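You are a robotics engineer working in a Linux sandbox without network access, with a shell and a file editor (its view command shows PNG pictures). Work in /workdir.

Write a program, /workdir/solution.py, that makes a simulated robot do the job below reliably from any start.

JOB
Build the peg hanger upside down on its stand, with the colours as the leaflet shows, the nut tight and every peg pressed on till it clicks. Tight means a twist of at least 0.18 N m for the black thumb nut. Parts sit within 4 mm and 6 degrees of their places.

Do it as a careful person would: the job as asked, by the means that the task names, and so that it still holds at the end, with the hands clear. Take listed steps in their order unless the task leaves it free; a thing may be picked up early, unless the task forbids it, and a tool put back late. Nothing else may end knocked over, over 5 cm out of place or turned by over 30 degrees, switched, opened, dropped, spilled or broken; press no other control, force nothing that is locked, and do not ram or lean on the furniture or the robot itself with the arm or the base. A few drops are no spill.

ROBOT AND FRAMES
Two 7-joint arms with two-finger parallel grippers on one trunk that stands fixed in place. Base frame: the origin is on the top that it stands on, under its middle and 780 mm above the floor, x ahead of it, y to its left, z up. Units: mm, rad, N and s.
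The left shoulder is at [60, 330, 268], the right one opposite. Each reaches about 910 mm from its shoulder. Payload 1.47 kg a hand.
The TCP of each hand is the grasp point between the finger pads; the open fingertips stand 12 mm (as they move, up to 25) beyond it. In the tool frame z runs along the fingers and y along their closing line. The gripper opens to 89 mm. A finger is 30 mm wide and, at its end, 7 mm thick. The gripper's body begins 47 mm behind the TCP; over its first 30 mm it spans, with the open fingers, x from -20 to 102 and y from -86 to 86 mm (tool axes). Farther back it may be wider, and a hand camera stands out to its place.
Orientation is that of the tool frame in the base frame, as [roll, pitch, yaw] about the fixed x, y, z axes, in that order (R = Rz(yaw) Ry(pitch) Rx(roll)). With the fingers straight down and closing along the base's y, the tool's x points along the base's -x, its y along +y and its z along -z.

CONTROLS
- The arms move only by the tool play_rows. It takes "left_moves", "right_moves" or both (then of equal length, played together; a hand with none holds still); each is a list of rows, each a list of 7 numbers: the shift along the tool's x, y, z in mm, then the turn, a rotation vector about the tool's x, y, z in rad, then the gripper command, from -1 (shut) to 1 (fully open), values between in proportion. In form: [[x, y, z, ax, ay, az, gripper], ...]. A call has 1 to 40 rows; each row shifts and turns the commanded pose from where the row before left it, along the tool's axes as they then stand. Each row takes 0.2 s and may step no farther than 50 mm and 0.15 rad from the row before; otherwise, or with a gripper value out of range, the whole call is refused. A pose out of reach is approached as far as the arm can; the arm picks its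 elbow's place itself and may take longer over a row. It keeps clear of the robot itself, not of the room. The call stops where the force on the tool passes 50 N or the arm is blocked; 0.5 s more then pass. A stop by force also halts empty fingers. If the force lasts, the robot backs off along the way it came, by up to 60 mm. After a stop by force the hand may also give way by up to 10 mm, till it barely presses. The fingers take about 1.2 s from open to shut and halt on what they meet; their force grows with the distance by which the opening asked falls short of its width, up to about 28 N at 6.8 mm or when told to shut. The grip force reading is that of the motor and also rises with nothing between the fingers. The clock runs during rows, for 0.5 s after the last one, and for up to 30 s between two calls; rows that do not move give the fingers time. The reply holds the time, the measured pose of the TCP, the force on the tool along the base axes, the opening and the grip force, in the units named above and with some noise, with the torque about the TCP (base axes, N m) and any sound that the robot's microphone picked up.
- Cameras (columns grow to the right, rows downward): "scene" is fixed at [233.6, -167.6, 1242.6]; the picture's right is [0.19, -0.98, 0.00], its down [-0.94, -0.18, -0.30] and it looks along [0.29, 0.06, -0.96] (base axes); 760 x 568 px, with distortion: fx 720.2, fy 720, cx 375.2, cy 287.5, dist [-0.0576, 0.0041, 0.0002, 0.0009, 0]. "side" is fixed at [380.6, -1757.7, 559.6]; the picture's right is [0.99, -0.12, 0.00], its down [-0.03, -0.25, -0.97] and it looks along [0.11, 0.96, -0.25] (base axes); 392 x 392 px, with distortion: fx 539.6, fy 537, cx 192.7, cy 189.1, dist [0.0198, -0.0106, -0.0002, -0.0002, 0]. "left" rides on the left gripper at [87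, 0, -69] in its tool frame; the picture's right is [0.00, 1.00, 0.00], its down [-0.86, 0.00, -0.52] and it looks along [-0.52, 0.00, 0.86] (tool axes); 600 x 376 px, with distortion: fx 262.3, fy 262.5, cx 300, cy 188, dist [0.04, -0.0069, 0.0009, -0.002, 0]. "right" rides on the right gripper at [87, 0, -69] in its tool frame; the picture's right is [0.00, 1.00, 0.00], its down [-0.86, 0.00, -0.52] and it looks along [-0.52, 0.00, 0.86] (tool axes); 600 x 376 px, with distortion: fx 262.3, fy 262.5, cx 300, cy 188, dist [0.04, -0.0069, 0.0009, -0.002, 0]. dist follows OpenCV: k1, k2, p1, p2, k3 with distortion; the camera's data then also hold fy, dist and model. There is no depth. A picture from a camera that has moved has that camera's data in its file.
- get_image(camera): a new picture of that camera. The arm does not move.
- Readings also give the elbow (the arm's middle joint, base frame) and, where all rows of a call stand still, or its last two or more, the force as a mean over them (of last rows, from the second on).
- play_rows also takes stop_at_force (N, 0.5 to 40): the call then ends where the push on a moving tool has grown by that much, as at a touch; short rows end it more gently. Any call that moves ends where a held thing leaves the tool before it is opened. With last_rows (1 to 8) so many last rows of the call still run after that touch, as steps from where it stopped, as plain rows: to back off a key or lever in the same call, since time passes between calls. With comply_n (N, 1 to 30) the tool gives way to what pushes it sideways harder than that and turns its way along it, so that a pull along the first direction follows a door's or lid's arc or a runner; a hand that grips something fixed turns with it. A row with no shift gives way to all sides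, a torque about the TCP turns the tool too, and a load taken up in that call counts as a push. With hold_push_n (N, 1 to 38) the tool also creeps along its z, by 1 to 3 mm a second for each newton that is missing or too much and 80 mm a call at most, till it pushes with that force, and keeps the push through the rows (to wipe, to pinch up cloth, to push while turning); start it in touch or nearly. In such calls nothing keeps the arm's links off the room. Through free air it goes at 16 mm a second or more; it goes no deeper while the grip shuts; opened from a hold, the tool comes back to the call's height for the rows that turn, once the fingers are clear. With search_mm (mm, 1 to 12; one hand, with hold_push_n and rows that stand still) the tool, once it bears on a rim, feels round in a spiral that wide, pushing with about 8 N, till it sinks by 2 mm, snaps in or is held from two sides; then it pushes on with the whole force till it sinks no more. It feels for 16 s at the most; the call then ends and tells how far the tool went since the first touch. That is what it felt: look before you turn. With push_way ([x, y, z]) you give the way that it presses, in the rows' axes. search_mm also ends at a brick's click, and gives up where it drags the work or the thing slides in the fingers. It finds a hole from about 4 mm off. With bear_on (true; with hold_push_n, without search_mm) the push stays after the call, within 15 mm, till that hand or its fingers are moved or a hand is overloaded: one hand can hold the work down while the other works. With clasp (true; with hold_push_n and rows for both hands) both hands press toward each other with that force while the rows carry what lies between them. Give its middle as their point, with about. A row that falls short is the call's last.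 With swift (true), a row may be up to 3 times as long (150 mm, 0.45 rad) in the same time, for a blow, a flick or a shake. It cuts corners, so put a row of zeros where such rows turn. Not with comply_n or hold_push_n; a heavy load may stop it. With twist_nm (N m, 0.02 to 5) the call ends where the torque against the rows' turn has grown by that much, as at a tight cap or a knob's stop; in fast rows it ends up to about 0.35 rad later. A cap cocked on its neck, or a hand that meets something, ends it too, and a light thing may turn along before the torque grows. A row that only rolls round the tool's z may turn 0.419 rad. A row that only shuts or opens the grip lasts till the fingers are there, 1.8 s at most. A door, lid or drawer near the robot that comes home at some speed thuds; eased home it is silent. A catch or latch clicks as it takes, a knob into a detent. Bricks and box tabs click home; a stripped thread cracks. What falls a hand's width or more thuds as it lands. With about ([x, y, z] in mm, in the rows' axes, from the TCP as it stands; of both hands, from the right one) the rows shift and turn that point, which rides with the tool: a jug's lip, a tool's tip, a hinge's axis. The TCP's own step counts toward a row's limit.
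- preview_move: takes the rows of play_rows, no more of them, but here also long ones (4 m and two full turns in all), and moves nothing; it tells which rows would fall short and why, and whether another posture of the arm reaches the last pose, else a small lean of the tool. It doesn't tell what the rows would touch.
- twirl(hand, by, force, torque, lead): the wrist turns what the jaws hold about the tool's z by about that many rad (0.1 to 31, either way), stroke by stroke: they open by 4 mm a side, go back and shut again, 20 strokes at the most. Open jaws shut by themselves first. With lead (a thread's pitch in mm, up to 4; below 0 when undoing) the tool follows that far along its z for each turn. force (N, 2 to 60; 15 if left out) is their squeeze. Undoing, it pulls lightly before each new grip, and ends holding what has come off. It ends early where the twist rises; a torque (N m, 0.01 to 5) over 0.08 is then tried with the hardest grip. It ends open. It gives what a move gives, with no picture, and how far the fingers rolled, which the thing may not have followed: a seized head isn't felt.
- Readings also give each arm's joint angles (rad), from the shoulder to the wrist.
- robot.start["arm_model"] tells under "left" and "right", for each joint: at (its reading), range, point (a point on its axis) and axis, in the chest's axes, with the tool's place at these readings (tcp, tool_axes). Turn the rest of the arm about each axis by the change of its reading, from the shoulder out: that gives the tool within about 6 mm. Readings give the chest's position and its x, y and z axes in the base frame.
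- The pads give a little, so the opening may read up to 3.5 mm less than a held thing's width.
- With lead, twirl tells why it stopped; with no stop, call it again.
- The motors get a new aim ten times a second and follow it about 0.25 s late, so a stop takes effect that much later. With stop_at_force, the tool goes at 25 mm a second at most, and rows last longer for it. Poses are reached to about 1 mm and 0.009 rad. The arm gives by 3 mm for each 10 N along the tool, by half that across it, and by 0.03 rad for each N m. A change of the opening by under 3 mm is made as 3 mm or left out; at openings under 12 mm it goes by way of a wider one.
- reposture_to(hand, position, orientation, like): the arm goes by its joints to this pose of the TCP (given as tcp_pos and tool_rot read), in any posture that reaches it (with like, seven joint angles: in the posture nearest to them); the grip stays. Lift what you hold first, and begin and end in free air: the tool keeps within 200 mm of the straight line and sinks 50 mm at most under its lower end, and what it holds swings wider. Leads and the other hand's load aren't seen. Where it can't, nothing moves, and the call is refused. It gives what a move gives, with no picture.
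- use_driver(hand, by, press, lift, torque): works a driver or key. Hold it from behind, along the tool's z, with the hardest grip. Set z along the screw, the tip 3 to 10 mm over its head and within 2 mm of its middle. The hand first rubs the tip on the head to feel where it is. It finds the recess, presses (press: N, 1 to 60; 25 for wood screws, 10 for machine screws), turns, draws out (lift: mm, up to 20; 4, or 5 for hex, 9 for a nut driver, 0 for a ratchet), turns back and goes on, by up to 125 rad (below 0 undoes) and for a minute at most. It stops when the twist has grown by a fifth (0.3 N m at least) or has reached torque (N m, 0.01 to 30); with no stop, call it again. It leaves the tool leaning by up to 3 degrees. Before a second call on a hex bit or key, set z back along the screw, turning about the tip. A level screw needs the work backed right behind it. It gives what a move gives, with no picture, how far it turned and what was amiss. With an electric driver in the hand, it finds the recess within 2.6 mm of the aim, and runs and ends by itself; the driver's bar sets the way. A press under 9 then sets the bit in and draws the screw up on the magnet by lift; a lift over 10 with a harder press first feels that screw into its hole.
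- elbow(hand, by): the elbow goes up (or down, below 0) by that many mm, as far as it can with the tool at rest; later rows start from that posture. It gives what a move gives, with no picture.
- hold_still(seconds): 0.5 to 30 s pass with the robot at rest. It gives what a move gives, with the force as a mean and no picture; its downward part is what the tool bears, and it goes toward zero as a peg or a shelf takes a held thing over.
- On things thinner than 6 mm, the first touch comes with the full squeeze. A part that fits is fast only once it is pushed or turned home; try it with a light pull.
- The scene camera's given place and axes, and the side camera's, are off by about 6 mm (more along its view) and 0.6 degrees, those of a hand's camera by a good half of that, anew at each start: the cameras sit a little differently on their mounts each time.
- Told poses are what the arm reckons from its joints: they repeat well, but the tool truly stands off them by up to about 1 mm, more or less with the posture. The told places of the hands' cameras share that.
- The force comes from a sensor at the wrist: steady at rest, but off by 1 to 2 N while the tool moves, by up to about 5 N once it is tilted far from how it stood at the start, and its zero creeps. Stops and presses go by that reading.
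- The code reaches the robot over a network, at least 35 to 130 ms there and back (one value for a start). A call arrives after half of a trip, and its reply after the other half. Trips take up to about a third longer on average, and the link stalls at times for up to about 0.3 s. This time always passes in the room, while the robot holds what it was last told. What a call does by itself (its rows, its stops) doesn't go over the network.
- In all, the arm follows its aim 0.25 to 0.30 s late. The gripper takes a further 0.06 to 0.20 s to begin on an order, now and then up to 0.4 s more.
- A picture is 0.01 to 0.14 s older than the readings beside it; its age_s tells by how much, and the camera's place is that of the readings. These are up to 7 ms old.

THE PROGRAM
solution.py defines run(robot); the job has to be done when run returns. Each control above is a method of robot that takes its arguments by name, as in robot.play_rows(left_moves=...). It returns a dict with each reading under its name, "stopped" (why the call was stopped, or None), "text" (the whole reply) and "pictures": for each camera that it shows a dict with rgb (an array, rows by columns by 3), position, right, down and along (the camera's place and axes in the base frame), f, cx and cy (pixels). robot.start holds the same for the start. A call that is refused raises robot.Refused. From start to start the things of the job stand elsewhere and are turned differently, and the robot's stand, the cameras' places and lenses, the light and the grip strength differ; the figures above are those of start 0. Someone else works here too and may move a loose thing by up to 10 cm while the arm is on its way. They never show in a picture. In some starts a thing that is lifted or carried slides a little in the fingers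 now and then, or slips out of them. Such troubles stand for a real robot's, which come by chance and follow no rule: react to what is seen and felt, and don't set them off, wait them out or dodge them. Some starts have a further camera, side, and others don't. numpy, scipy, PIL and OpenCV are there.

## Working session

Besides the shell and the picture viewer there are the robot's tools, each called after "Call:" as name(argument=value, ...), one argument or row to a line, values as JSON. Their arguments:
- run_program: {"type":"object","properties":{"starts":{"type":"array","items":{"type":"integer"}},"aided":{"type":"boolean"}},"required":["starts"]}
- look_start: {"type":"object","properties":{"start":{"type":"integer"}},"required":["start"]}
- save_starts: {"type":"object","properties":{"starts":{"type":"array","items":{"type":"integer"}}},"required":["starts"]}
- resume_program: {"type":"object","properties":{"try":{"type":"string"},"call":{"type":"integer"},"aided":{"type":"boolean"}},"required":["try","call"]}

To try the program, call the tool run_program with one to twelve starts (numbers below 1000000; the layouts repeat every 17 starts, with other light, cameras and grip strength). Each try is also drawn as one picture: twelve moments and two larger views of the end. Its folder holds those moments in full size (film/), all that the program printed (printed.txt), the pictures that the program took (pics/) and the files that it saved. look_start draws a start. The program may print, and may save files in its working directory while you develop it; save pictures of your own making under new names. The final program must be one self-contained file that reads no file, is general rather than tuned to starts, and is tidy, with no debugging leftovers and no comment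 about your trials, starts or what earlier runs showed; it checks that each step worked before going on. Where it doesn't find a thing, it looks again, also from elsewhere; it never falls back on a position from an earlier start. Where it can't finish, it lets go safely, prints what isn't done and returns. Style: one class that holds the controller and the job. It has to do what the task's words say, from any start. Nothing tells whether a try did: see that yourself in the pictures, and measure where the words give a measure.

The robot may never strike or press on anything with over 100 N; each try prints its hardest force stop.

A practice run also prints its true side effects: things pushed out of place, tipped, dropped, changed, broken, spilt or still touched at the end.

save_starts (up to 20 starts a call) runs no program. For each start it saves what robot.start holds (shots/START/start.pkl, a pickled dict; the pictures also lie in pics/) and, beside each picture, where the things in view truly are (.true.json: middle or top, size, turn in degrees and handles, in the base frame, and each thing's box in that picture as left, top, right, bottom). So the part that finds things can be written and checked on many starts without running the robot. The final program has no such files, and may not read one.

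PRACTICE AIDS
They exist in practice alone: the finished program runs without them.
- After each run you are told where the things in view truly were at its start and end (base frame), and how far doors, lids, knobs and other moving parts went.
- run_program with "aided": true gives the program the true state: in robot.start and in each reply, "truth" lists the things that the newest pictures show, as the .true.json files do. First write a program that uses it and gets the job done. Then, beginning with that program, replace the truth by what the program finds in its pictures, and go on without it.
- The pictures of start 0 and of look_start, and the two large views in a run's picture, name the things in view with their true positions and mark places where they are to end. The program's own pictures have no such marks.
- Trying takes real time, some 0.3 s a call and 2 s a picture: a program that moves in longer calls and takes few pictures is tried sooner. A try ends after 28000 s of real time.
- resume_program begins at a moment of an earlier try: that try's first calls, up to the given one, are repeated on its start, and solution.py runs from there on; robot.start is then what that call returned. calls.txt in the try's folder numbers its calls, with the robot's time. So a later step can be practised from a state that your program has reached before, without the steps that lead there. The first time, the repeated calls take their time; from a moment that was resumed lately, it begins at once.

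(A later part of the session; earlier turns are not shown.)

```bash
cd /workdir; python3 -c "
import json,pickle,glob
for i in range(17):
    s=pickle.load(open(f'shots/{i}/start.pkl','rb'))
    P=s['pictures']
    print('==',i,s['left_tcp_pos'],s['right_tcp_pos'],s['right_tool_rot'],s['chest position'],list(P),P['scene']['position'],P['scene']['f'],P['right']['f'])
    T={}
    for f in glob.glob(f'shots/{i}/pics/*.true.json'):
        for t in json.load(open(f))['things']:
            T[(t['name'],tuple(t['centre']))]=t
    for k in sorted(T):
        t=T[k]
        if 'peg' in t['name'] and 'red' not in t['name'] and t['tilt']==0: continue
        if 'spray' in t['name']: continue
        print('  ',t['name'][-10:],t['centre'],t.get('yaw'),t.get('tilt'))
"
```

```text
== 0 [358.0, 597.3, 369.8] [433.6, -329.4, 369.9] [-3.141, 0.002, -3.142] [0.0, 0.0, 268.1] ['scene', 'right', 'left', 'side'] [ 233.6 -167.6 1242.6] 720.2 262.3
    thumb nut [319.0, -397.0, 13.0] -112.0 39
   clamp disc [450.0, -135.0, 13.0] -34.0 0
   hanger arm [316.0, -219.0, 19.0] 25.0 0
   hanger arm [331.0, -277.0, 19.0] 45.0 0
   hanger arm [337.0, -100.0, 19.0] 40.0 0
   hanger arm [519.0, -176.0, 19.0] 55.0 0
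   swivel peg [676.0, 216.0, 39.0] 45.0 0
== 1 [357.7, 158.8, 379.6] [433.9, -330.2, 357.2] [3.14, 0.002, 3.142] [0.0, 0.1, 268.1] ['scene', 'right', 'left', 'side'] [850.9 -80.5 990.4] 599.2 262.3
    thumb nut [472.0, -292.0, 16.0] 24.0 0
   clamp disc [372.0, -328.0, 13.0] 96.0 0
   hanger arm [267.0, -314.0, 19.0] -45.0 0
   hanger arm [339.0, -127.0, 19.0] 52.0 0
   hanger arm [361.0, -255.0, 19.0] 45.0 0
   hanger arm [529.0, -149.0, 19.0] -80.0 0
   leaflet [334.0, 100.0, 138.0] 48.0 3
   swivel peg [676.0, 216.0, 39.0] 44.0 0
== 2 [369.9, 129.6, 379.8] [327.1, -329.9, 356.6] [-3.141, 0.002, -3.141] [0.1, 0.1, 267.9] ['scene', 'right', 'left', 'side'] [ 612.1 -294.4 1050.8] 639.2 262.3
    thumb nut [385.0, -393.0, 16.0] 149.0 0
   clamp disc [302.0, -343.0, 13.0] -135.0 0
   hanger arm [256.0, -149.0, 19.0] 45.0 0
   hanger arm [311.0, -148.0, 19.0] 45.0 0
   hanger arm [351.0, -248.0, 19.0] -179.0 0
   hanger arm [490.0, -224.0, 19.0] 147.0 0
   leaflet [334.0, 100.0, 138.0] 48.0 3
   swivel peg [676.0, 216.0, 39.0] 45.0 0
== 3 [349.3, 177.8, 346.6] [433.4, -330.0, 346.3] [-3.141, 0.0, 3.141] [0.1, 0.1, 267.9] ['scene', 'right', 'left', 'side'] [ 687.2 -192.4 1057.1] 544.5 262.3
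    thumb nut [292.0, -272.0, 16.0] 140.0 0
   clamp disc [237.0, -328.0, 10.0] -96.0 12
   hanger arm [256.0, -149.0, 19.0] 45.0 0
   hanger arm [290.0, -196.0, 19.0] -149.0 0
   hanger arm [414.0, -355.0, 19.0] -141.0 0
   hanger arm [468.0, -114.0, 19.0] 149.0 0
   leaflet [334.0, 101.0, 138.0] 47.0 3
   swivel peg [676.0, 216.0, 39.0] 45.0 0
== 4 [348.2, 178.5, 350.5] [434.1, -330.1, 356.8] [3.141, 0.0, 3.141] [0.1, -0.0, 267.9] ['scene', 'right', 'left', 'side'] [ 751.1 -185.3 1038.2] 542.1 262.3
    thumb nut [481.0, -251.0, 16.0] 151.0 0
   clamp disc [367.0, -359.0, 13.0] -60.0 0
   hanger arm [256.0, -149.0, 19.0] 45.0 0
   hanger arm [315.0, -254.0, 19.0] -7.0 0
   hanger arm [447.0, -113.0, 19.0] -70.0 0
   hanger arm [553.0, -187.0, 19.0] -160.0 0
   leaflet [334.0, 101.0, 138.0] 48.0 3
   swivel peg [676.0, 216.0, 39.0] 45.0 0
== 5 [365.6, 588.9, 345.0] [433.3, -330.8, 344.9] [-3.14, -0.002, 3.14] [-0.1, -0.1, 268.0] ['scene', 'right', 'left', 'side'] [ 695.6 -239.6 1168.7] 488.6 262.3
    thumb nut [344.0, -115.0, 16.0] 28.0 0
   clamp disc [380.0, -392.0, 13.0] -82.0 0
   hanger arm [256.0, -149.0, 19.0] 45.0 0
   hanger arm [262.0, -240.0, 19.0] -127.0 0
   hanger arm [379.0, -215.0, 19.0] -158.0 0
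   hanger arm [555.0, -156.0, 19.0] 19.0 0
   swivel peg [676.0, 216.0, 39.0] 45.0 0
== 6 [364.3, 143.2, 313.1] [434.2, -329.8, 357.2] [3.14, 0.002, -3.14] [-0.1, 0.1, 268.1] ['scene', 'right', 'left', 'side'] [ 674.  -506.5 1351.8] 720.2 262.3
    thumb nut [416.0, -53.0, 16.0] 170.0 0
   clamp disc [390.0, -394.0, 13.0] -33.0 18
   hanger arm [256.0, -293.0, 19.0] 36.0 0
   hanger arm [376.0, -312.0, 19.0] 42.0 0
   hanger arm [396.0, -211.0, 19.0] -137.0 0
   hanger arm [501.0, -236.0, 19.0] 168.0 0
   leaflet [335.0, 97.0, 138.0] 45.0 3
   swivel peg [676.0, 216.0, 39.0] 45.0 0
== 7 [371.0, 582.4, 311.4] [433.8, -330.3, 357.3] [-3.141, 0.0, 3.142] [-0.1, 0.0, 268.0] ['scene', 'right', 'left', 'side'] [ 767.4 -182.4 1193.3] 527.4 262.3
    thumb nut [362.0, -198.0, 16.0] 145.0 0
   clamp disc [286.0, -243.0, 13.0] 93.0 0
   hanger arm [256.0, -149.0, 19.0] 45.0 0
   hanger arm [266.0, -348.0, 17.0] 147.0 19
   hanger arm [435.0, -147.0, 19.0] -68.0 0
   hanger arm [441.0, -286.0, 19.0] -59.0 0
   swivel peg [676.0, 216.0, 39.0] 45.0 0
== 8 [375.9, 576.5, 372.8] [327.1, -330.1, 357.0] [3.141, 0.0, 3.142] [-0.0, -0.2, 267.9] ['scene', 'right', 'left', 'side'] [ 650.1 -279.7 1176.4] 478.6 262.3
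    thumb nut [490.0, -210.0, 16.0] -79.0 0
   clamp disc [433.0, -328.0, 13.0] -90.0 0
   hanger arm [242.0, -230.0, 19.0] -146.0 0
   hanger arm [331.0, -377.0, 19.0] 123.0 0
   hanger arm [362.0, -255.0, 19.0] 45.0 0
   hanger arm [411.0, -144.0, 19.0] -26.0 0
   swivel peg [676.0, 216.0, 39.0] 45.0 0
== 9 [374.5, 115.4, 376.3] [433.2, -329.6, 376.0] [3.142, -0.002, -3.141] [0.0, -0.0, 268.1] ['scene', 'right', 'left', 'side'] [ 888.6 -150.  1009.5] 625.2 262.3
    thumb nut [265.0, -245.0, 16.0] -135.0 0
   clamp disc [327.0, -204.0, 13.0] -30.0 0
   hanger arm [247.0, -303.0, 19.0] -62.0 0
   hanger arm [403.0, -131.0, 19.0] -63.0 0
   hanger arm [410.0, -307.0, 19.0] 88.0 0
   hanger arm [546.0, -200.0, 19.0] -156.0 0
   leaflet [334.0, 101.0, 138.0] 48.0 3
   swivel peg [676.0, 216.0, 39.0] 45.0 0
== 10 [367.8, 586.4, 368.3] [337.8, -618.3, 356.4] [3.14, -0.002, 3.141] [-0.1, -0.0, 268.1] ['scene', 'right', 'left', 'side'] [ 823.9 -294.  1545.4] 671.8 262.3
    thumb nut [274.0, -223.0, 16.0] 170.0 0
   clamp disc [550.0, -118.0, 13.0] 122.0 0
   hanger arm [256.0, -149.0, 19.0] 45.0 0
   hanger arm [325.0, -390.0, 19.0] -96.0 0
   hanger arm [351.0, -120.0, 19.0] 30.0 0
   hanger arm [404.0, -240.0, 19.0] -18.0 0
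   swivel peg [676.0, 216.0, 39.0] 45.0 0
== 11 [362.0, 149.3, 403.9] [433.7, -330.0, 357.1] [3.141, 0.0, -3.141] [0.0, -0.0, 267.9] ['scene', 'right', 'left', 'side'] [ 724.7 -240.8 1019.1] 529.9 262.3
    thumb nut [463.0, -214.0, 16.0] -116.0 0
   clamp disc [428.0, -349.0, 13.0] 97.0 0
   hanger arm [256.0, -149.0, 19.0] 44.0 0
   hanger arm [277.0, -240.0, 19.0] 31.0 0
   hanger arm [361.0, -255.0, 19.0] 45.0 0
   hanger arm [394.0, -117.0, 19.0] -66.0 0
   leaflet [334.0, 101.0, 138.0] 48.0 3
   swivel peg [676.0, 216.0, 39.0] 45.0 0
== 12 [371.2, 582.3, 381.7] [327.3, -330.1, 356.7] [-3.141, 0.0, 3.14] [0.1, -0.2, 267.9] ['scene', 'right', 'left', 'side'] [ 457.7  -92.2 1255.1] 720.2 262.3
    thumb nut [524.0, -198.0, 16.0] -67.0 0
   clamp disc [367.0, -374.0, 13.0] -12.0 0
   hanger arm [291.0, -184.0, 19.0] 45.0 0
   hanger arm [299.0, -325.0, 19.0] -152.0 0
   hanger arm [326.0, -220.0, 19.0] 45.0 0
   hanger arm [445.0, -113.0, 19.0] 164.0 0
   swivel peg [676.0, 216.0, 39.0] 45.0 0
== 13 [382.1, 568.5, 338.2] [549.6, -330.2, 338.0] [-3.142, 0.0, 3.14] [-0.1, 0.1, 268.0] ['scene', 'right', 'left', 'side'] [ 508.5  139.6 1232. ] 720.2 262.3
    thumb nut [562.0, -232.0, 12.0] -178.0 26
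   clamp disc [556.0, -127.0, 13.0] 144.0 0
   hanger arm [324.0, -366.0, 19.0] -58.0 0
   hanger arm [326.0, -220.0, 19.0] 45.0 0
   hanger arm [378.0, -105.0, 19.0] -131.0 0
   hanger arm [463.0, -214.0, 19.0] -57.0 0
   swivel peg [676.0, 216.0, 39.0] 45.0 0
== 14 [352.2, 171.0, 394.0] [550.0, -330.1, 357.4] [3.14, 0.002, -3.14] [0.0, -0.1, 268.0] ['scene', 'right', 'left', 'side'] [ 973.5 -120.5 1327. ] 720.2 262.3
    thumb nut [490.0, -206.0, 16.0] 146.0 0
   clamp disc [287.0, -235.0, 13.0] -167.0 0
   hanger arm [256.0, -149.0, 19.0] 45.0 0
   hanger arm [259.0, -322.0, 19.0] -66.0 0
   hanger arm [381.0, -102.0, 19.0] -131.0 0
   hanger arm [419.0, -191.0, 19.0] -122.0 0
   leaflet [334.0, 100.0, 138.0] 47.0 3
   swivel peg [676.0, 216.0, 39.0] 45.0 0
== 15 [371.4, 581.6, 337.5] [433.6, -329.9, 338.2] [-3.14, 0.002, -3.142] [0.1, 0.1, 268.0] ['scene', 'right', 'left', 'side'] [ 758.8 -188.  1155. ] 498.7 262.3
    thumb nut [497.0, -244.0, 16.0] 62.0 0
   clamp disc [592.0, -176.0, 13.0] 88.0 0
   hanger arm [256.0, -149.0, 19.0] 45.0 0
   hanger arm [280.0, -227.0, 19.0] -132.0 0
   hanger arm [320.0, -281.0, 19.0] -133.0 0
   hanger arm [417.0, -101.0, 19.0] 160.0 0
   swivel peg [676.0, 216.0, 39.0] 45.0 0
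== 16 [380.9, 569.9, 323.6] [550.1, -329.5, 324.4] [3.141, 0.003, -3.142] [-0.1, 0.2, 268.0] ['scene', 'right', 'left', 'side'] [ 533.   101.1 1227.7] 702.2 262.3
    thumb nut [519.0, -217.0, 16.0] -31.0 0
   clamp disc [543.0, -133.0, 13.0] -172.0 0
   hanger arm [326.0, -220.0, 19.0] 45.0 0
   hanger arm [334.0, -360.0, 19.0] -47.0 0
   hanger arm [340.0, -147.0, 19.0] -127.0 0
   hanger arm [431.0, -208.0, 19.0] -125.0 0
   swivel peg [676.0, 216.0, 39.0] 45.0 0
```

Call:
look_start(
  start=9,
)

```text
time: 0.0
left_tcp_pos: [374.5, 115.4, 376.3]
left_tool_rot: [-3.14, -0.002, -3.138]
left_ft_force: [0.0, 0.0, 0.0]
left_wrist_torque: [0.0, 0.0, 0.0]
left_grip_width: 88.8
left_grasp_force: 0.0
left_joint angles: [0.911, -0.328, -0.251, 1.934, -0.079, 1.525, -2.463]
left_elbow: [42.0, 374.2, 561.9]
right_tcp_pos: [433.2, -329.6, 376.0]
right_tool_rot: [3.142, -0.002, -3.141]
right_ft_force: [0.0, 0.0, 0.0]
right_wrist_torque: [0.0, 0.0, 0.0]
right_grip_width: 88.8
right_grasp_force: 0.0
right_joint angles: [1.353, -0.716, -0.881, 1.92, -0.534, 1.707, -2.609]
right_elbow: [62.8, -502.1, 511.0]
chest position: [0.0, -0.0, 268.1]
chest axes: [[1.0, 0.0, 0.0], [0.0, 1.0, 0.0], [0.0, 0.0, 1.0]]
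pictures: runs/002_start9/pics/000_scene.png, runs/002_start9/pics/000_right.png, runs/002_start9/pics/000_left.png, runs/002_start9/pics/000_side.png
```

View /workdir/runs/002_start9/pics/000_scene.png

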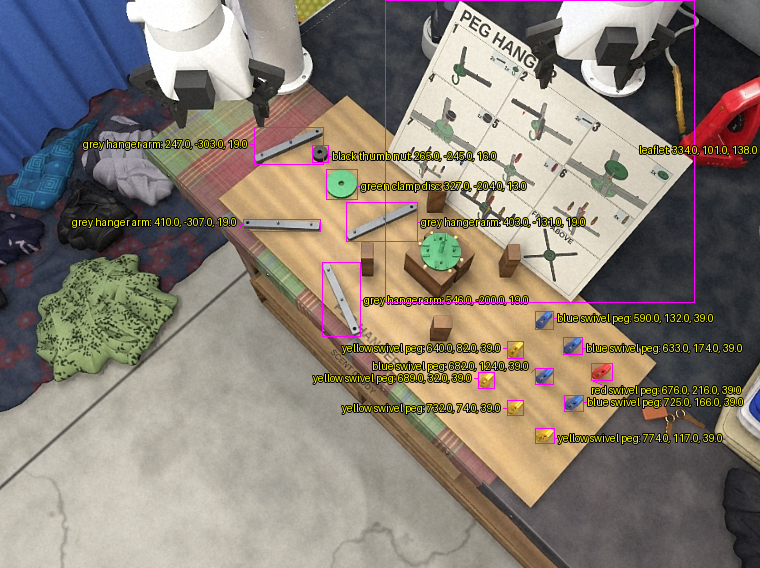

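```bash
cd /workdir; python3 -c "
import cv2
im=cv2.imread('shots/9/pics/000_scene.png')[0:320,370:710]
cv2.imwrite('/workdir/pics/z.png',cv2.resize(im,None,fx=4,fy=4,interpolation=cv2.INTER_CUBIC))
import numpy as np
ims=[cv2.imread(f'/workdir/shots/{i}/pics/000_left.png') for i in (1,2,6,9)]
cv2.imwrite(f'/workdir/pics/m0.png',np.vstack([np.hstack(ims[:2]),np.hstack(ims[2:])]))
"; cat shots/9/pics/000_scene.true.json | tr '}' '\n' | grep leaflet
```

```text
, {"name": "leaflet", "centre": [334.0, 101.0, 138.0], "size": [420.0, 193.0, 265.0], "yaw": 48.0, "tilt": 3, "foot_top_z": [0.0, 276.0], "box": [385, 0, 694, 302]
```

View /workdir/pics/z.png

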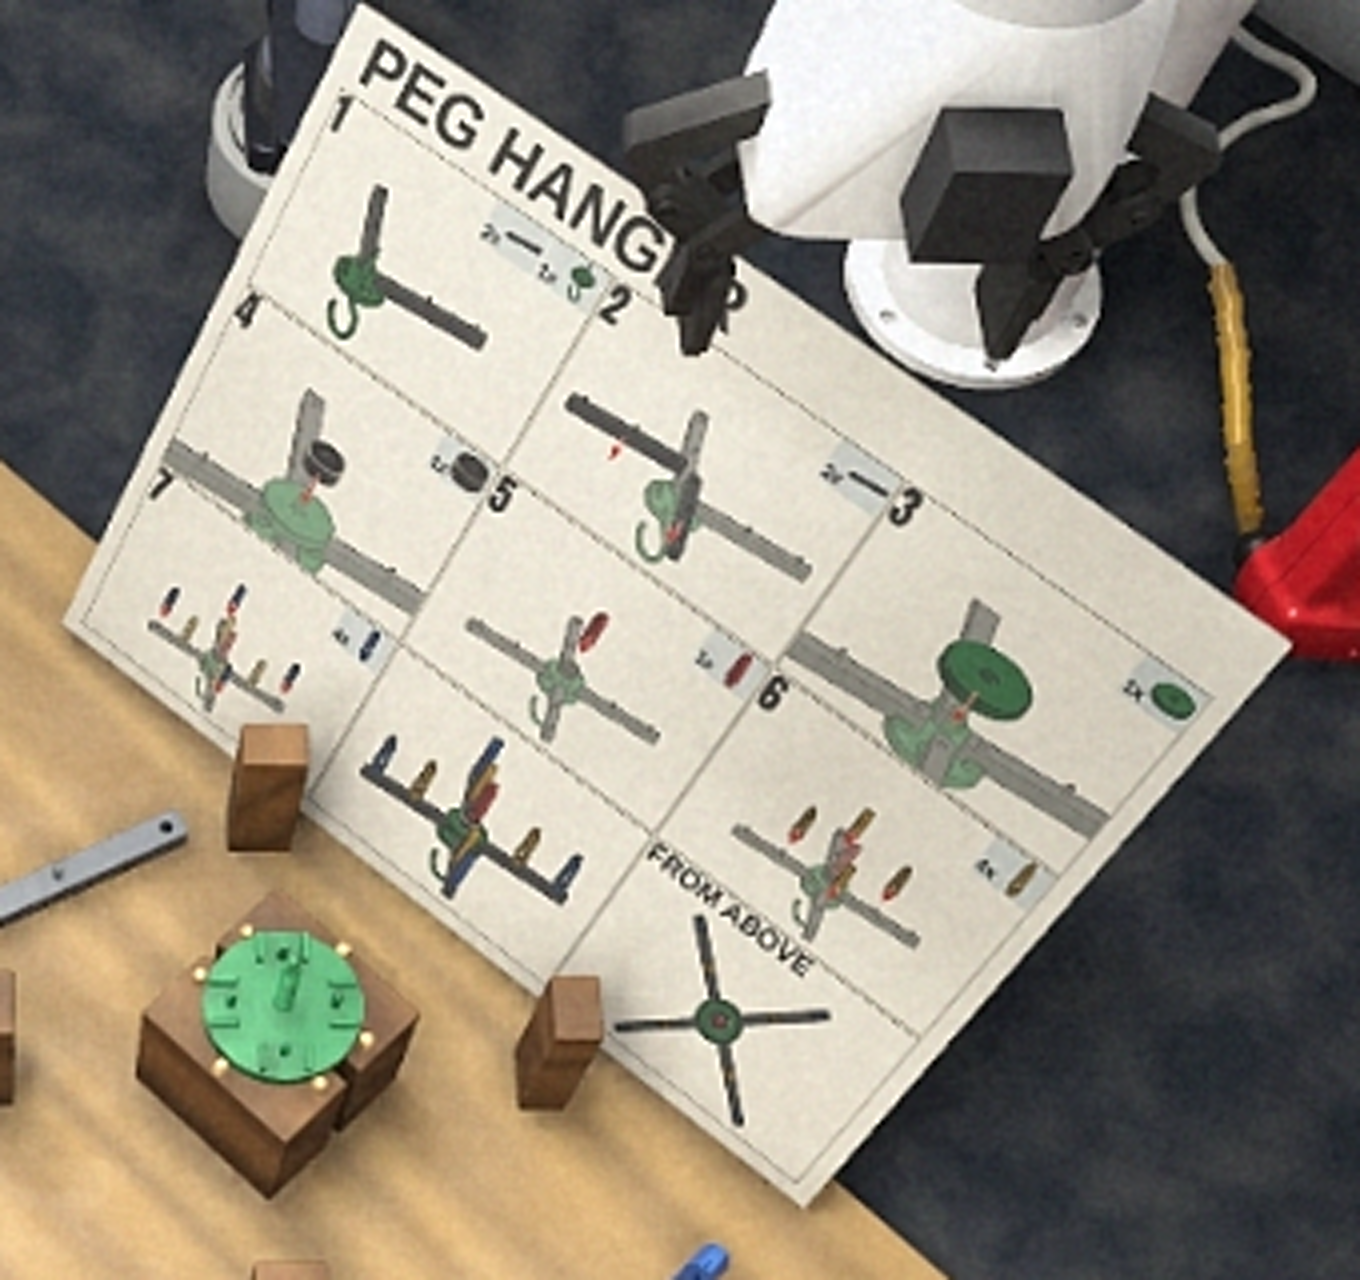

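View /workdir/pics/m0.png

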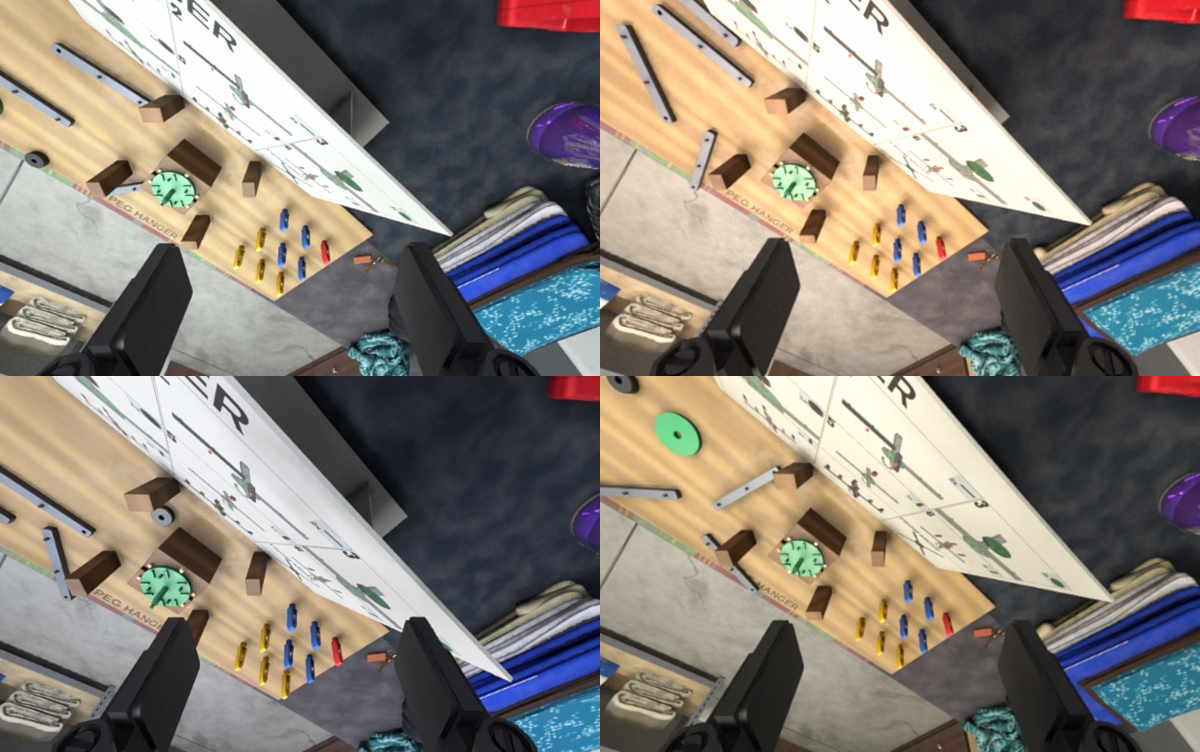

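```bash
mkdir -p /workdir/dev; cd /workdir; cat > dev/util.py <<'E'
import json, pickle, glob, numpy as np, cv2
from scipy.spatial.transform import Rotation as Rot
def load(png):
    d=json.load(open(png[:-4]+'.json'))
    for k in ('position','right','down','along','dist'): d[k]=np.array(d[k],float)
    d['rgb']=cv2.imread(png)[:,:,::-1].copy()
    return d
def RK(c):
    R=np.array([c['right'],c['down'],c['along']],float)
    u,_,vt=np.linalg.svd(R); R=u@vt
    K=np.array([[c['f'],0,c['cx']],[0,c['fy'],c['cy']],[0,0,1.]])
    return R,K
def proj(c,P):
    R,K=RK(c); P=np.asarray(P,float); sh=P.shape[:-1]
    q=(P.reshape(-1,3)-c['position'])@R.T
    x,y=q[:,0]/q[:,2],q[:,1]/q[:,2]; r2=x*x+y*y
    k1,k2,p1,p2,k3=c['dist']
    s=1+k1*r2+k2*r2*r2
    xd=x*s+2*p1*x*y+p2*(r2+2*x*x); yd=y*s+p1*(r2+2*y*y)+2*p2*x*y
    o=np.stack([K[0,0]*xd+K[0,2],K[1,1]*yd+K[1,2]],1)
    o[(q[:,2]<=0)|(r2>4)]=-1e4
    return o.reshape(sh+(2,))
def ray(c,uv):
    R,K=RK(c)
    n=cv2.undistortPoints(np.array(uv,float).reshape(-1,1,2),K,np.array(c['dist'],float)).reshape(-1,2)
    d=np.c_[n,np.ones(len(n))]@R
    return d/np.linalg.norm(d,axis=1)[:,None]
def onz(c,uv,z):
    d=ray(c,uv); return c['position']+d*((z-c['position'][2])/d[:,2])[:,None]
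def tri(obs):
    A=np.zeros((3,3));b=np.zeros(3)
    for c,uv in obs:
        d=ray(c,uv)[0];M=np.eye(3)-np.outer(d,d);A+=M;b+=M@c['position']
    return np.linalg.solve(A,b)
def ortho(c,x0,x1,y0,y1,z,s):
    xs=np.arange(x0,x1,1/s);ys=np.arange(y1,y0,-1/s)
    X,Y=np.meshgrid(xs,ys);uv=proj(c,np.stack([X,Y,np.full_like(X,z)],-1)).astype(np.float32)
    return cv2.remap(c['rgb'],uv[...,0],uv[...,1],cv2.INTER_CUBIC)
def save(name,rgb): cv2.imwrite(name,np.ascontiguousarray(rgb[:,:,::-1]))
def grid(ims,n):
    ims=list(ims)
    while len(ims)%n: ims.append(np.zeros_like(ims[0]))
    return np.vstack([np.hstack(ims[i:i+n]) for i in range(0,len(ims),n)])
E
python3 - <<'E'
import sys; sys.path.insert(0,'dev')
from util import *
obs=[]
for i in range(17):
    c=load(f'shots/{i}/pics/000_scene.png')
    hsv=cv2.cvtColor(c['rgb'],cv2.COLOR_RGB2HSV)
    m=((hsv[...,0]>55)&(hsv[...,0]<85)&(hsv[...,1]>70)&(hsv[...,2]>80)).astype(np.uint8)
    n,l,st,ce=cv2.connectedComponentsWithStats(cv2.morphologyEx(m,cv2.MORPH_CLOSE,np.ones((3,3))))
    P=onz(c,ce,70)
    k=[j for j in range(1,n) if st[j,4]>200 and np.hypot(P[j,0]-495,P[j,1]+20)<50]
    print(i,[P[j].round(1) for j in k],end='; ')
    obs.append((c,ce[k[0]]))
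print(tri(obs))
import pickle
print(pickle.load(open('shots/1/start.pkl','rb')).keys())
ims=[ortho(load(f'shots/{i}/pics/000_scene.png'),150,850,-480,330,9,1.0) for i in (0,12)]
save('pics/z.png',np.hstack(ims))
E
```

```text
0 [array([496.2, -44.6,  70. ])]; 1 [array([486.2, -32.8,  70. ])]; 2 [array([498.7, -32.6,  70. ])]; 3 [array([488.9, -41.7,  70. ])]; 4 [array([494. , -33.9,  70. ])]; 5 [array([473.7, -27.7,  70. ])]; 6 [array([487.7, -30.3,  70. ])]; 7 [array([492.2, -38.2,  70. ])]; 8 [array([478.8, -27.6,  70. ])]; 9 [array([479.6, -45.1,  70. ])]; 10 [array([472.7, -32.4,  70. ])]; 11 [array([483.2, -39.9,  70. ])]; 12 [array([497.8, -32.4,  70. ])]; 13 [array([484.9, -49.7,  70. ])]; 14 [array([481.3, -47.1,  70. ])]; 15 [array([487.9, -39.6,  70. ])]; 16 []; Traceback (most recent call last):
  File "<stdin>", line 12, in <module>
IndexError: list index out of range
```

View /workdir/pics/z.png

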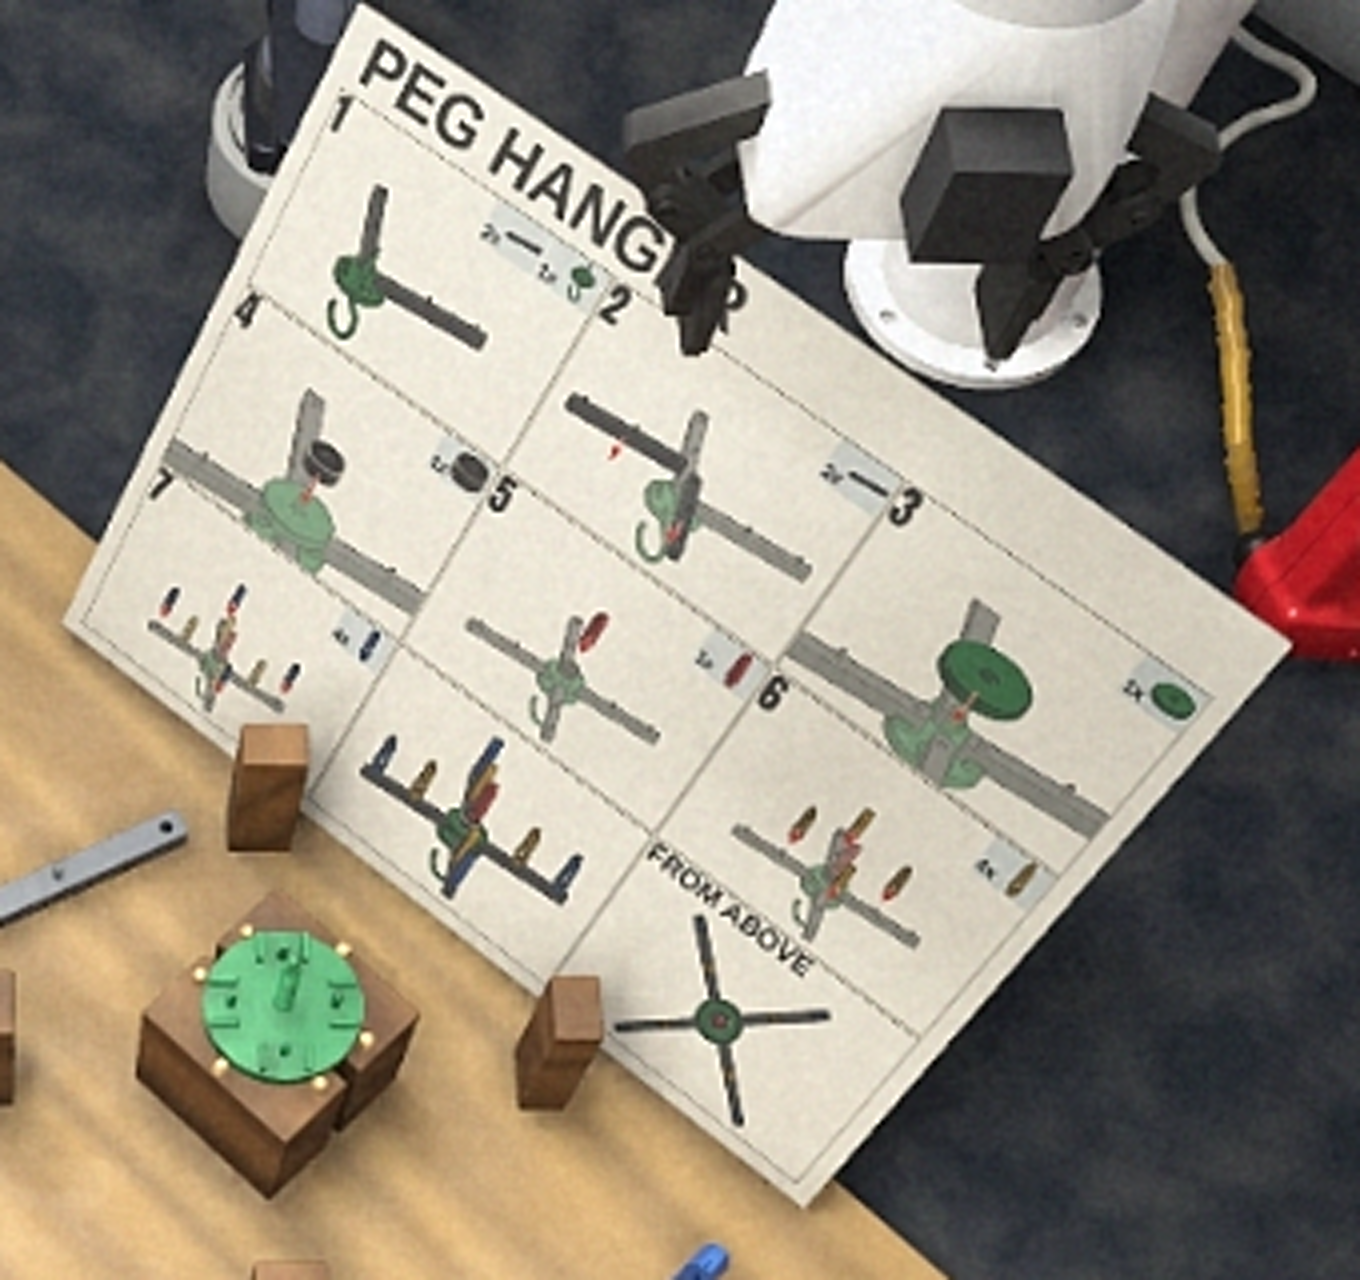

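```bash
cd /workdir; cat > dev/kin.py <<'E'
import numpy as np, pickle
from scipy.spatial.transform import Rotation as Rot
class Arm:
    def __init__(s,m,chest):
        s.q0=np.array(m['at']);s.rng=np.array(m['range']);s.pt=np.array(m['point'])+chest
        s.ax=np.array(m['axis']);s.ax/=np.linalg.norm(s.ax,axis=1)[:,None]
        s.tcp=np.array(m['tcp'])+chest;s.R=np.array(m['tool_axes']).T
    def fk(s,q):
        R=np.eye(3);t=np.zeros(3);pts=[];axs=[]
        for i in range(7):
            pts.append(R@s.pt[i]+t);axs.append(R@s.ax[i])
            Ri=Rot.from_rotvec(s.ax[i]*(q[i]-s.q0[i])).as_matrix()
            t=t+R@(s.pt[i]-Ri@s.pt[i]);R=R@Ri
        return R@s.tcp+t,R@s.R,np.array(pts),np.array(axs)
    def ik(s,p,R,q,n=100):
        q=np.array(q,float)
        for _ in range(n):
            p1,R1,pts,axs=s.fk(q)
            e=np.r_[(p-p1)/300,Rot.from_matrix(R@R1.T).as_rotvec()]
            if np.linalg.norm(e)<1e-4: break
            J=np.r_[np.cross(axs,p1-pts).T/300,axs.T]
            dq=J.T@np.linalg.solve(J@J.T+1e-3*np.eye(6),e)
            q=np.clip(q+dq*min(1,0.3/np.abs(dq).max()),s.rng[:,0],s.rng[:,1])
        return q,np.linalg.norm(e[:3])*300,np.linalg.norm(e[3:])
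E
python3 - <<'E'
import sys; sys.path.insert(0,'dev')
from kin import *
np.set_printoptions(precision=2,suppress=True,linewidth=150)
s=pickle.load(open('shots/1/start.pkl','rb'))
A={h:Arm(s['arm_model'][h],np.array(s['chest position'])) for h in('left','right')}
def down(yaw): return Rot.from_euler('xyz',[np.pi,0,yaw]).as_matrix()
for h,P in (('right',[(490,-37,90),(640,-37,90),(490,110,90),(345,-37,90),(490,-185,90),(256,-149,20),(240,-300,20),(590,-176,20)]),('left',[(490,-37,130),(640,-37,130),(490,-185,130),(345,-37,130),(774,117,55),(732,74,55),(689,32,55),(725,166,55),(676,216,55),(590,132,55)])):
    for p in P:
        q,e,r=A[h].ik(np.array(p,float),down(np.pi),A[h].q0)
        print(h,p,q,round(e,1),round(r,3),A[h].fk(q)[2][3].round(),A[h].fk(q)[2][4].round())
E
```

```text
right (490, -37, 90) [ 1.43  0.54 -0.91  1.99  0.55  0.88 -2.92] 0.0 0.0 [ 126. -160.  504.] [416. -54. 337.]
right (640, -37, 90) [ 3.05 -0.97 -2.25  1.31 -0.76  1.21 -2.3 ] 0.0 0.0 [ 323. -312.  406.] [589. -94. 337.]
right (490, 110, 90) [ 1.38  0.81 -0.79  1.53  0.63  1.07 -2.7 ] 0.0 0.0 [ 141. -104.  444.] [421.  78. 337.]
right (345, -37, 90) [ 1.88  0.06 -1.08  2.45  0.09  0.66 -2.41] 0.0 0.0 [  91. -275.  559.] [288. -88. 337.]
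right (490, -185, 90) [ 2.33 -0.39 -1.99  2.26 -0.51  0.79 -2.44] 0.0 0.0 [ 185. -391.  531.] [ 432. -234.  337.]
right (256, -149, 20) [ 1.6  -0.24 -1.02  2.94 -0.57  0.39 -2.01] 0.0 0.0 [ 106. -372.  559.] [ 224. -218.  267.]
right (240, -300, 20) [ 0.83 -0.84 -1.21  3.16 -1.23  0.84 -2.28] 1.3 0.002 [ -42. -516.  477.] [ 191. -358.  267.]
right (590, -176, 20) [ 2.67 -0.81 -2.28  1.85 -0.8   0.87 -2.35] 0.0 0.0 [ 288. -401.  446.] [ 536. -230.  267.]
left (490, -37, 130) [ 0.88  0.42 -0.2   1.78  0.1   0.95 -2.5 ] 0.0 0.0 [174. 208. 514.] [429.   8. 377.]
left (640, -37, 130) [ 0.7   0.91 -0.26  1.    0.22  1.26 -2.67] 0.0 0.0 [269. 171. 409.] [572.  -2. 377.]
left (490, -185, 130) [ 0.94  0.81 -0.1   1.14  0.08  1.19 -2.3 ] 0.0 0.0 [212. 133. 432.] [ 439. -129.  377.]
left (345, -37, 130) [ 0.96  0.11 -0.05  2.21  0.01  0.82 -2.24] 0.0 0.0 [111. 262. 553.] [298.  23. 377.]
left (774, 117, 55) [ 0.29  1.42 -0.02  0.26  0.02  1.45 -2.86] 20.4 0.011 [345. 245. 260.] [679. 145. 300.]
left (732, 74, 55) [ 0.47  1.23 -0.32  0.64  0.31  1.31 -2.87] 0.0 0.0 [329. 213. 320.] [659.  95. 302.]
left (689, 32, 55) [ 0.6   1.04 -0.3   0.98  0.28  1.15 -2.82] 0.0 0.0 [299. 187. 373.] [617.  56. 302.]
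left (725, 166, 55) [ 0.45  0.99 -0.37  1.09  0.34  1.12 -3.05] 0.0 0.0 [313. 228. 387.] [649. 173. 302.]
left (676, 216, 55) [ 0.33  0.73 -0.19  1.51  0.16  0.91 -3.05] 0.0 0.0 [285. 263. 451.] [600. 223. 302.]
left (590, 132, 55) [ 0.7   0.57 -0.38  1.82  0.29  0.8  -2.97] 0.0 0.0 [226. 216. 488.] [515. 145. 302.]
```

```bash
cd /workdir; cat > dev/base.py <<'E'
import numpy as np, pickle
from scipy.spatial.transform import Rotation as Rot
def att(yaw,tilt=0,toward=0):
    """degrees; the fingers point `tilt` off straight down toward azimuth `toward`"""
    a=np.radians(toward)
    return (Rot.from_rotvec(np.radians(tilt)*np.array([np.sin(a),-np.cos(a),0]))*Rot.from_euler('xyz',[np.pi,0,np.radians(yaw)])).as_matrix()
def split(R):
    z=R[:,2];ax=np.cross([0,0,-1.],z);s=np.linalg.norm(ax)
    tv=ax/s*np.arctan2(s,-z[2]) if s>1e-9 else np.zeros(3)
    x=Rot.from_rotvec(-tv).apply(R[:,0])
    return tv,np.arctan2(x[1],x[0])
class B:
    def __init__(s,robot):
        s.r=robot;s.st=robot.start;s.g={h:np.clip(s.st[h+'_grip_width']/44.5-1,-1,1) for h in('left','right')};s.log=[]
    def pose(s,h): return np.array(s.st[h+'_tcp_pos']),Rot.from_euler('xyz',s.st[h+'_tool_rot']).as_matrix()
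    def call(s,f,**k):
        s.st=getattr(s.r,f)(**k);return s.st
    def show(s,h,tag=''):
        t=s.st;print(tag,'t',t['time'],'p',t[h+'_tcp_pos'],'r',t[h+'_tool_rot'],'F',t[h+'_ft_force'],'T',t[h+'_wrist_torque'],'w',t[h+'_grip_width'],t[h+'_grasp_force'],'q',np.round(t[h+'_joint angles'],2).tolist(),'stop',t['stopped'])
    def go(s,h,p,R=None,step=40,hold=0,**k):
        p0,R0=s.pose(h);p=np.array(p,float);R=R0 if R is None else R
        sh=np.array([60,330 if h=='left' else -330])
        az0=np.arctan2(*(p0[:2]-sh)[::-1]);az1=np.arctan2(*(p[:2]-sh)[::-1])
        t0,y0=split(R0);t1,y1=split(R)
        w=lambda a,c:c+(a-c+np.pi)%(2*np.pi)-np.pi
        y0=w(y0,az0-s.st[h+'_joint angles'][6]);y1=w(y1,az1+(0.2 if h=='right' else 0))
        n=int(np.ceil(max(np.linalg.norm(p-p0)/step,(abs(y1-y0)+np.linalg.norm(t1-t0))/0.14,1)))
        rows=[];pp,Rp=p0,R0
        for i in range(1,n+1):
            u=i/n;pn=p0+u*(p-p0)
            Rn=(Rot.from_rotvec(t0+u*(t1-t0))*Rot.from_euler('xyz',[np.pi,0,y0+u*(y1-y0)])).as_matrix()
            rows.append([*(Rp.T@(pn-pp)),*Rot.from_matrix(Rp.T@Rn).as_rotvec(),s.g[h]]);pp,Rp=pn,Rn
        rows+=[[0]*6+[s.g[h]]]*hold
        rows=[[float(v) for v in r] for r in rows]
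        for i in range(0,len(rows),40):
            s.call('play_rows',**{h+'_moves':rows[i:i+40]},**k)
            if s.st['stopped']: break
        s.show(h,'go %s'%np.round(p,1).tolist())
    def grip(s,h,w):
        s.g[h]=float(np.clip(w/44.5-1,-1,1))
        s.call('play_rows',**{h+'_moves':[[0]*6+[s.g[h]]]});s.show(h,'grip %s'%w)
    def pic(s,c):
        r=s.call('get_image',camera=c);P=r['pictures'][c]
        s.log.append({k:v for k,v in r.items()});return P
    def cam_at(s,h,target,dist,R):
        """tool position which puts target on the camera's axis"""
        return np.array(target,float)-R@(np.array([87,0,-69.])+dist*np.array([-0.5175,0,0.8557]))
E
cat dev/base.py - > solution.py <<'E'
def run(robot):
    b=B(robot);h='right'
    hub=np.array([490,-37,70.])
    b.go(h,[470,-100,250],att(45));print(b.st['text'],list(b.st['pictures']));b.pic(h)
    for yaw,z in ((45,150),(0,135),(-45,135),(-90,135),(135,135),(90,135)):
        R=att(yaw);p=np.r_[hub[:2]+R[:2,0]*-20,z]
        b.go(h,p,R);b.pic(h)
    R=att(-45,0);b.go(h,[520,-60,250],R)
    R=att(-45,35,135)
    for t,d in (([385,50,90],210),([470,150,70],170),([400,65,50],190),([300,-35,90],190)):
        b.go(h,b.cam_at(h,t,d,R),R);b.pic(h)
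    b.go(h,[560,-40,200],att(45))
    R=att(45,35,45)
    b.go(h,[600,40,170],R);b.pic(h)
    b.go(h,[660,95,120],R);b.pic(h)
    b.go(h,[560,-40,200],att(45))
    R=att(-45,20,135);b.go(h,[660,0,160],R);b.pic(h)
    b.go(h,[670,45,100],R);b.pic(h)
    b.go(h,[560,-80,200],att(45))
    b.go(h,[519,-176,110],att(55));b.pic(h)
    b.go(h,[519,-176,90],att(-35));b.pic(h)
    b.go(h,[450,-135,110],att(-35));b.pic(h)
    b.go(h,[319,-397,110],att(0));b.pic(h)
    b.go(h,[319,-397,60],att(0));b.pic(h)
    b.pic('scene');b.pic('side')
    print(b.st['text'])
    pickle.dump(b.log,open('log.pkl','wb'))
E
```

```text
(no output)
```

Call:
run_program(
  starts=[0],
  aided=true,
)

```text
start 0: the program crashed; ended at 4 s after 2 calls; force stops 0; side effects: none; picture: runs/003_start0/film.png
truly, at the start (base frame, mm): grey hanger arm middle [337.0, -100.0, 19.0], turned 40.0 degrees; grey hanger arm middle [316.0, -219.0, 19.0], turned 25.0 degrees; grey hanger arm middle [331.0, -277.0, 19.0], turned 45.0 degrees; grey hanger arm middle [519.0, -176.0, 19.0], turned 55.0 degrees; green clamp disc middle [450.0, -135.0, 13.0], turned -34.0 degrees; black thumb nut middle [319.0, -397.0, 13.0], turned -112.0 degrees; yellow swivel peg middle [689.0, 32.0, 39.0], turned 45.0 degrees; yellow swivel peg middle [732.0, 74.0, 39.0], turned 44.0 degrees; yellow swivel peg middle [774.0, 117.0, 39.0], turned 44.0 degrees; yellow swivel peg middle [640.0, 82.0, 39.0], turned 45.0 degrees; blue swivel peg middle [682.0, 124.0, 39.0], turned 45.0 degrees; blue swivel peg middle [725.0, 166.0, 39.0], turned 44.0 degrees; blue swivel peg middle [590.0, 132.0, 39.0], turned 45.0 degrees; blue swivel peg middle [633.0, 174.0, 39.0], turned 45.0 degrees; red swivel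 peg middle [676.0, 216.0, 39.0], turned 45.0 degrees; spray nozzle middle [404.0, 641.0, 199.0], turned to 90.0 degrees (shut 0.0, open 90.0)
truly, at the end (base frame, mm): grey hanger arm middle [337.0, -100.0, 19.0], turned 40.0 degrees; grey hanger arm middle [316.0, -219.0, 19.0], turned 25.0 degrees; grey hanger arm middle [331.0, -277.0, 19.0], turned 45.0 degrees; grey hanger arm middle [519.0, -176.0, 19.0], turned 55.0 degrees; green clamp disc middle [450.0, -135.0, 13.0], turned -34.0 degrees; black thumb nut middle [319.0, -397.0, 13.0], turned -112.0 degrees; yellow swivel peg middle [689.0, 32.0, 39.0], turned 45.0 degrees; yellow swivel peg middle [732.0, 74.0, 39.0], turned 44.0 degrees; yellow swivel peg middle [774.0, 117.0, 39.0], turned 44.0 degrees; yellow swivel peg middle [640.0, 82.0, 39.0], turned 45.0 degrees; blue swivel peg middle [682.0, 124.0, 39.0], turned 45.0 degrees; blue swivel peg middle [725.0, 166.0, 39.0], turned 44.0 degrees; blue swivel peg middle [590.0, 132.0, 39.0], turned 45.0 degrees; blue swivel peg middle [633.0, 174.0, 39.0], turned 45.0 degrees; red swivel peg middle [676.0, 216.0, 39.0], turned 45.0 degrees; green hanger hub middle [491.0, -38.0, 73.0], turned 45.0 degrees
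truly, parts that move: spray nozzle turns from 0 (shut) to 90 (open) degrees: 90 at the start, 90 to 90 on the way, 90 at the end
go [470.0, -100.0, 250.0] t 4.0 p [470.9, -100.2, 249.5] r [-3.141, 0.002, 0.78] F [-0.4, -0.7, 0.2] T [0.09, -0.07, -0.01] w 89.0 0.1 q [1.12, -0.01, -0.61, 1.99, -0.01, 1.16, -0.26] stop None
time: 4.0
left_tcp_pos: [358.0, 597.4, 369.8]
left_tool_rot: [-3.141, 0.0, 3.138]
left_ft_force: [-0.1, 0.0, -0.1]
left_wrist_torque: [0.01, -0.01, 0.0]
left_grip_width: 89.0
left_grasp_force: 0.0
left_joint angles: [-0.625, -0.257, -0.091, 1.901, -0.023, 1.496, 2.428]
left_elbow: [38.3, 319.8, 565.2]
right_tcp_pos: [470.9, -100.2, 249.5]
right_tool_rot: [-3.141, 0.002, 0.78]
right_ft_force: [-0.4, -0.7, 0.2]
right_wrist_torque: [0.09, -0.07, -0.01]
right_grip_width: 89.0
right_grasp_force: 0.1
right_joint angles: [1.124, -0.01, -0.611, 1.988, -0.007, 1.164, -0.265]
right_elbow: [103.9, -307.0, 561.1]
right joints allow a turn about the tool's z of: [3.316, -2.793]
chest position: [0.0, 0.0, 268.1]
chest axes: [[1.0, 0.0, 0.0], [0.0, 1.0, 0.0], [0.0, 0.0, 1.0]] []
Traceback (most recent call last):
  File "solution.py", line 54, in run
    b.go(h,p,R);b.pic(h)
    ~~~~^^^^^^^
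  File "solution.py", line 21, in go
    p0,R0=s.pose(h);p=np.array(p,float);R=R0 if R is None else R
          ~~~~~~^^^
  File "solution.py", line 15, in pose
    def pose(s,h): return np.array(s.st[h+'_tcp_pos']),Rot.from_euler('xyz',s.st[h+'_tool_rot']).as_matrix()
                                   ~~~~^^^^^^^^^^^^^^
KeyError: 'right_tcp_pos'
```

```bash
cd /workdir; python3 - <<'E'
for f in ('dev/base.py','solution.py'):
    t=open(f).read()
    t=t.replace("""r=s.call('get_image',camera=c);P=r['pictures'][c]
        s.log.append({k:v for k,v in r.items()});return P""","""r=s.r.get_image(camera=c);P=r['pictures'][c]
        s.log.append({**s.st,**r,'cam':c});s.last=r;return P""").replace("    print(b.st['text'])\n    pickle","    print(b.last.keys(),b.last['text'])\n    pickle").replace("print(b.st['text'],list(b.st['pictures']));","")
    open(f,'w').write(t)
E
```

```text
(no output)
```

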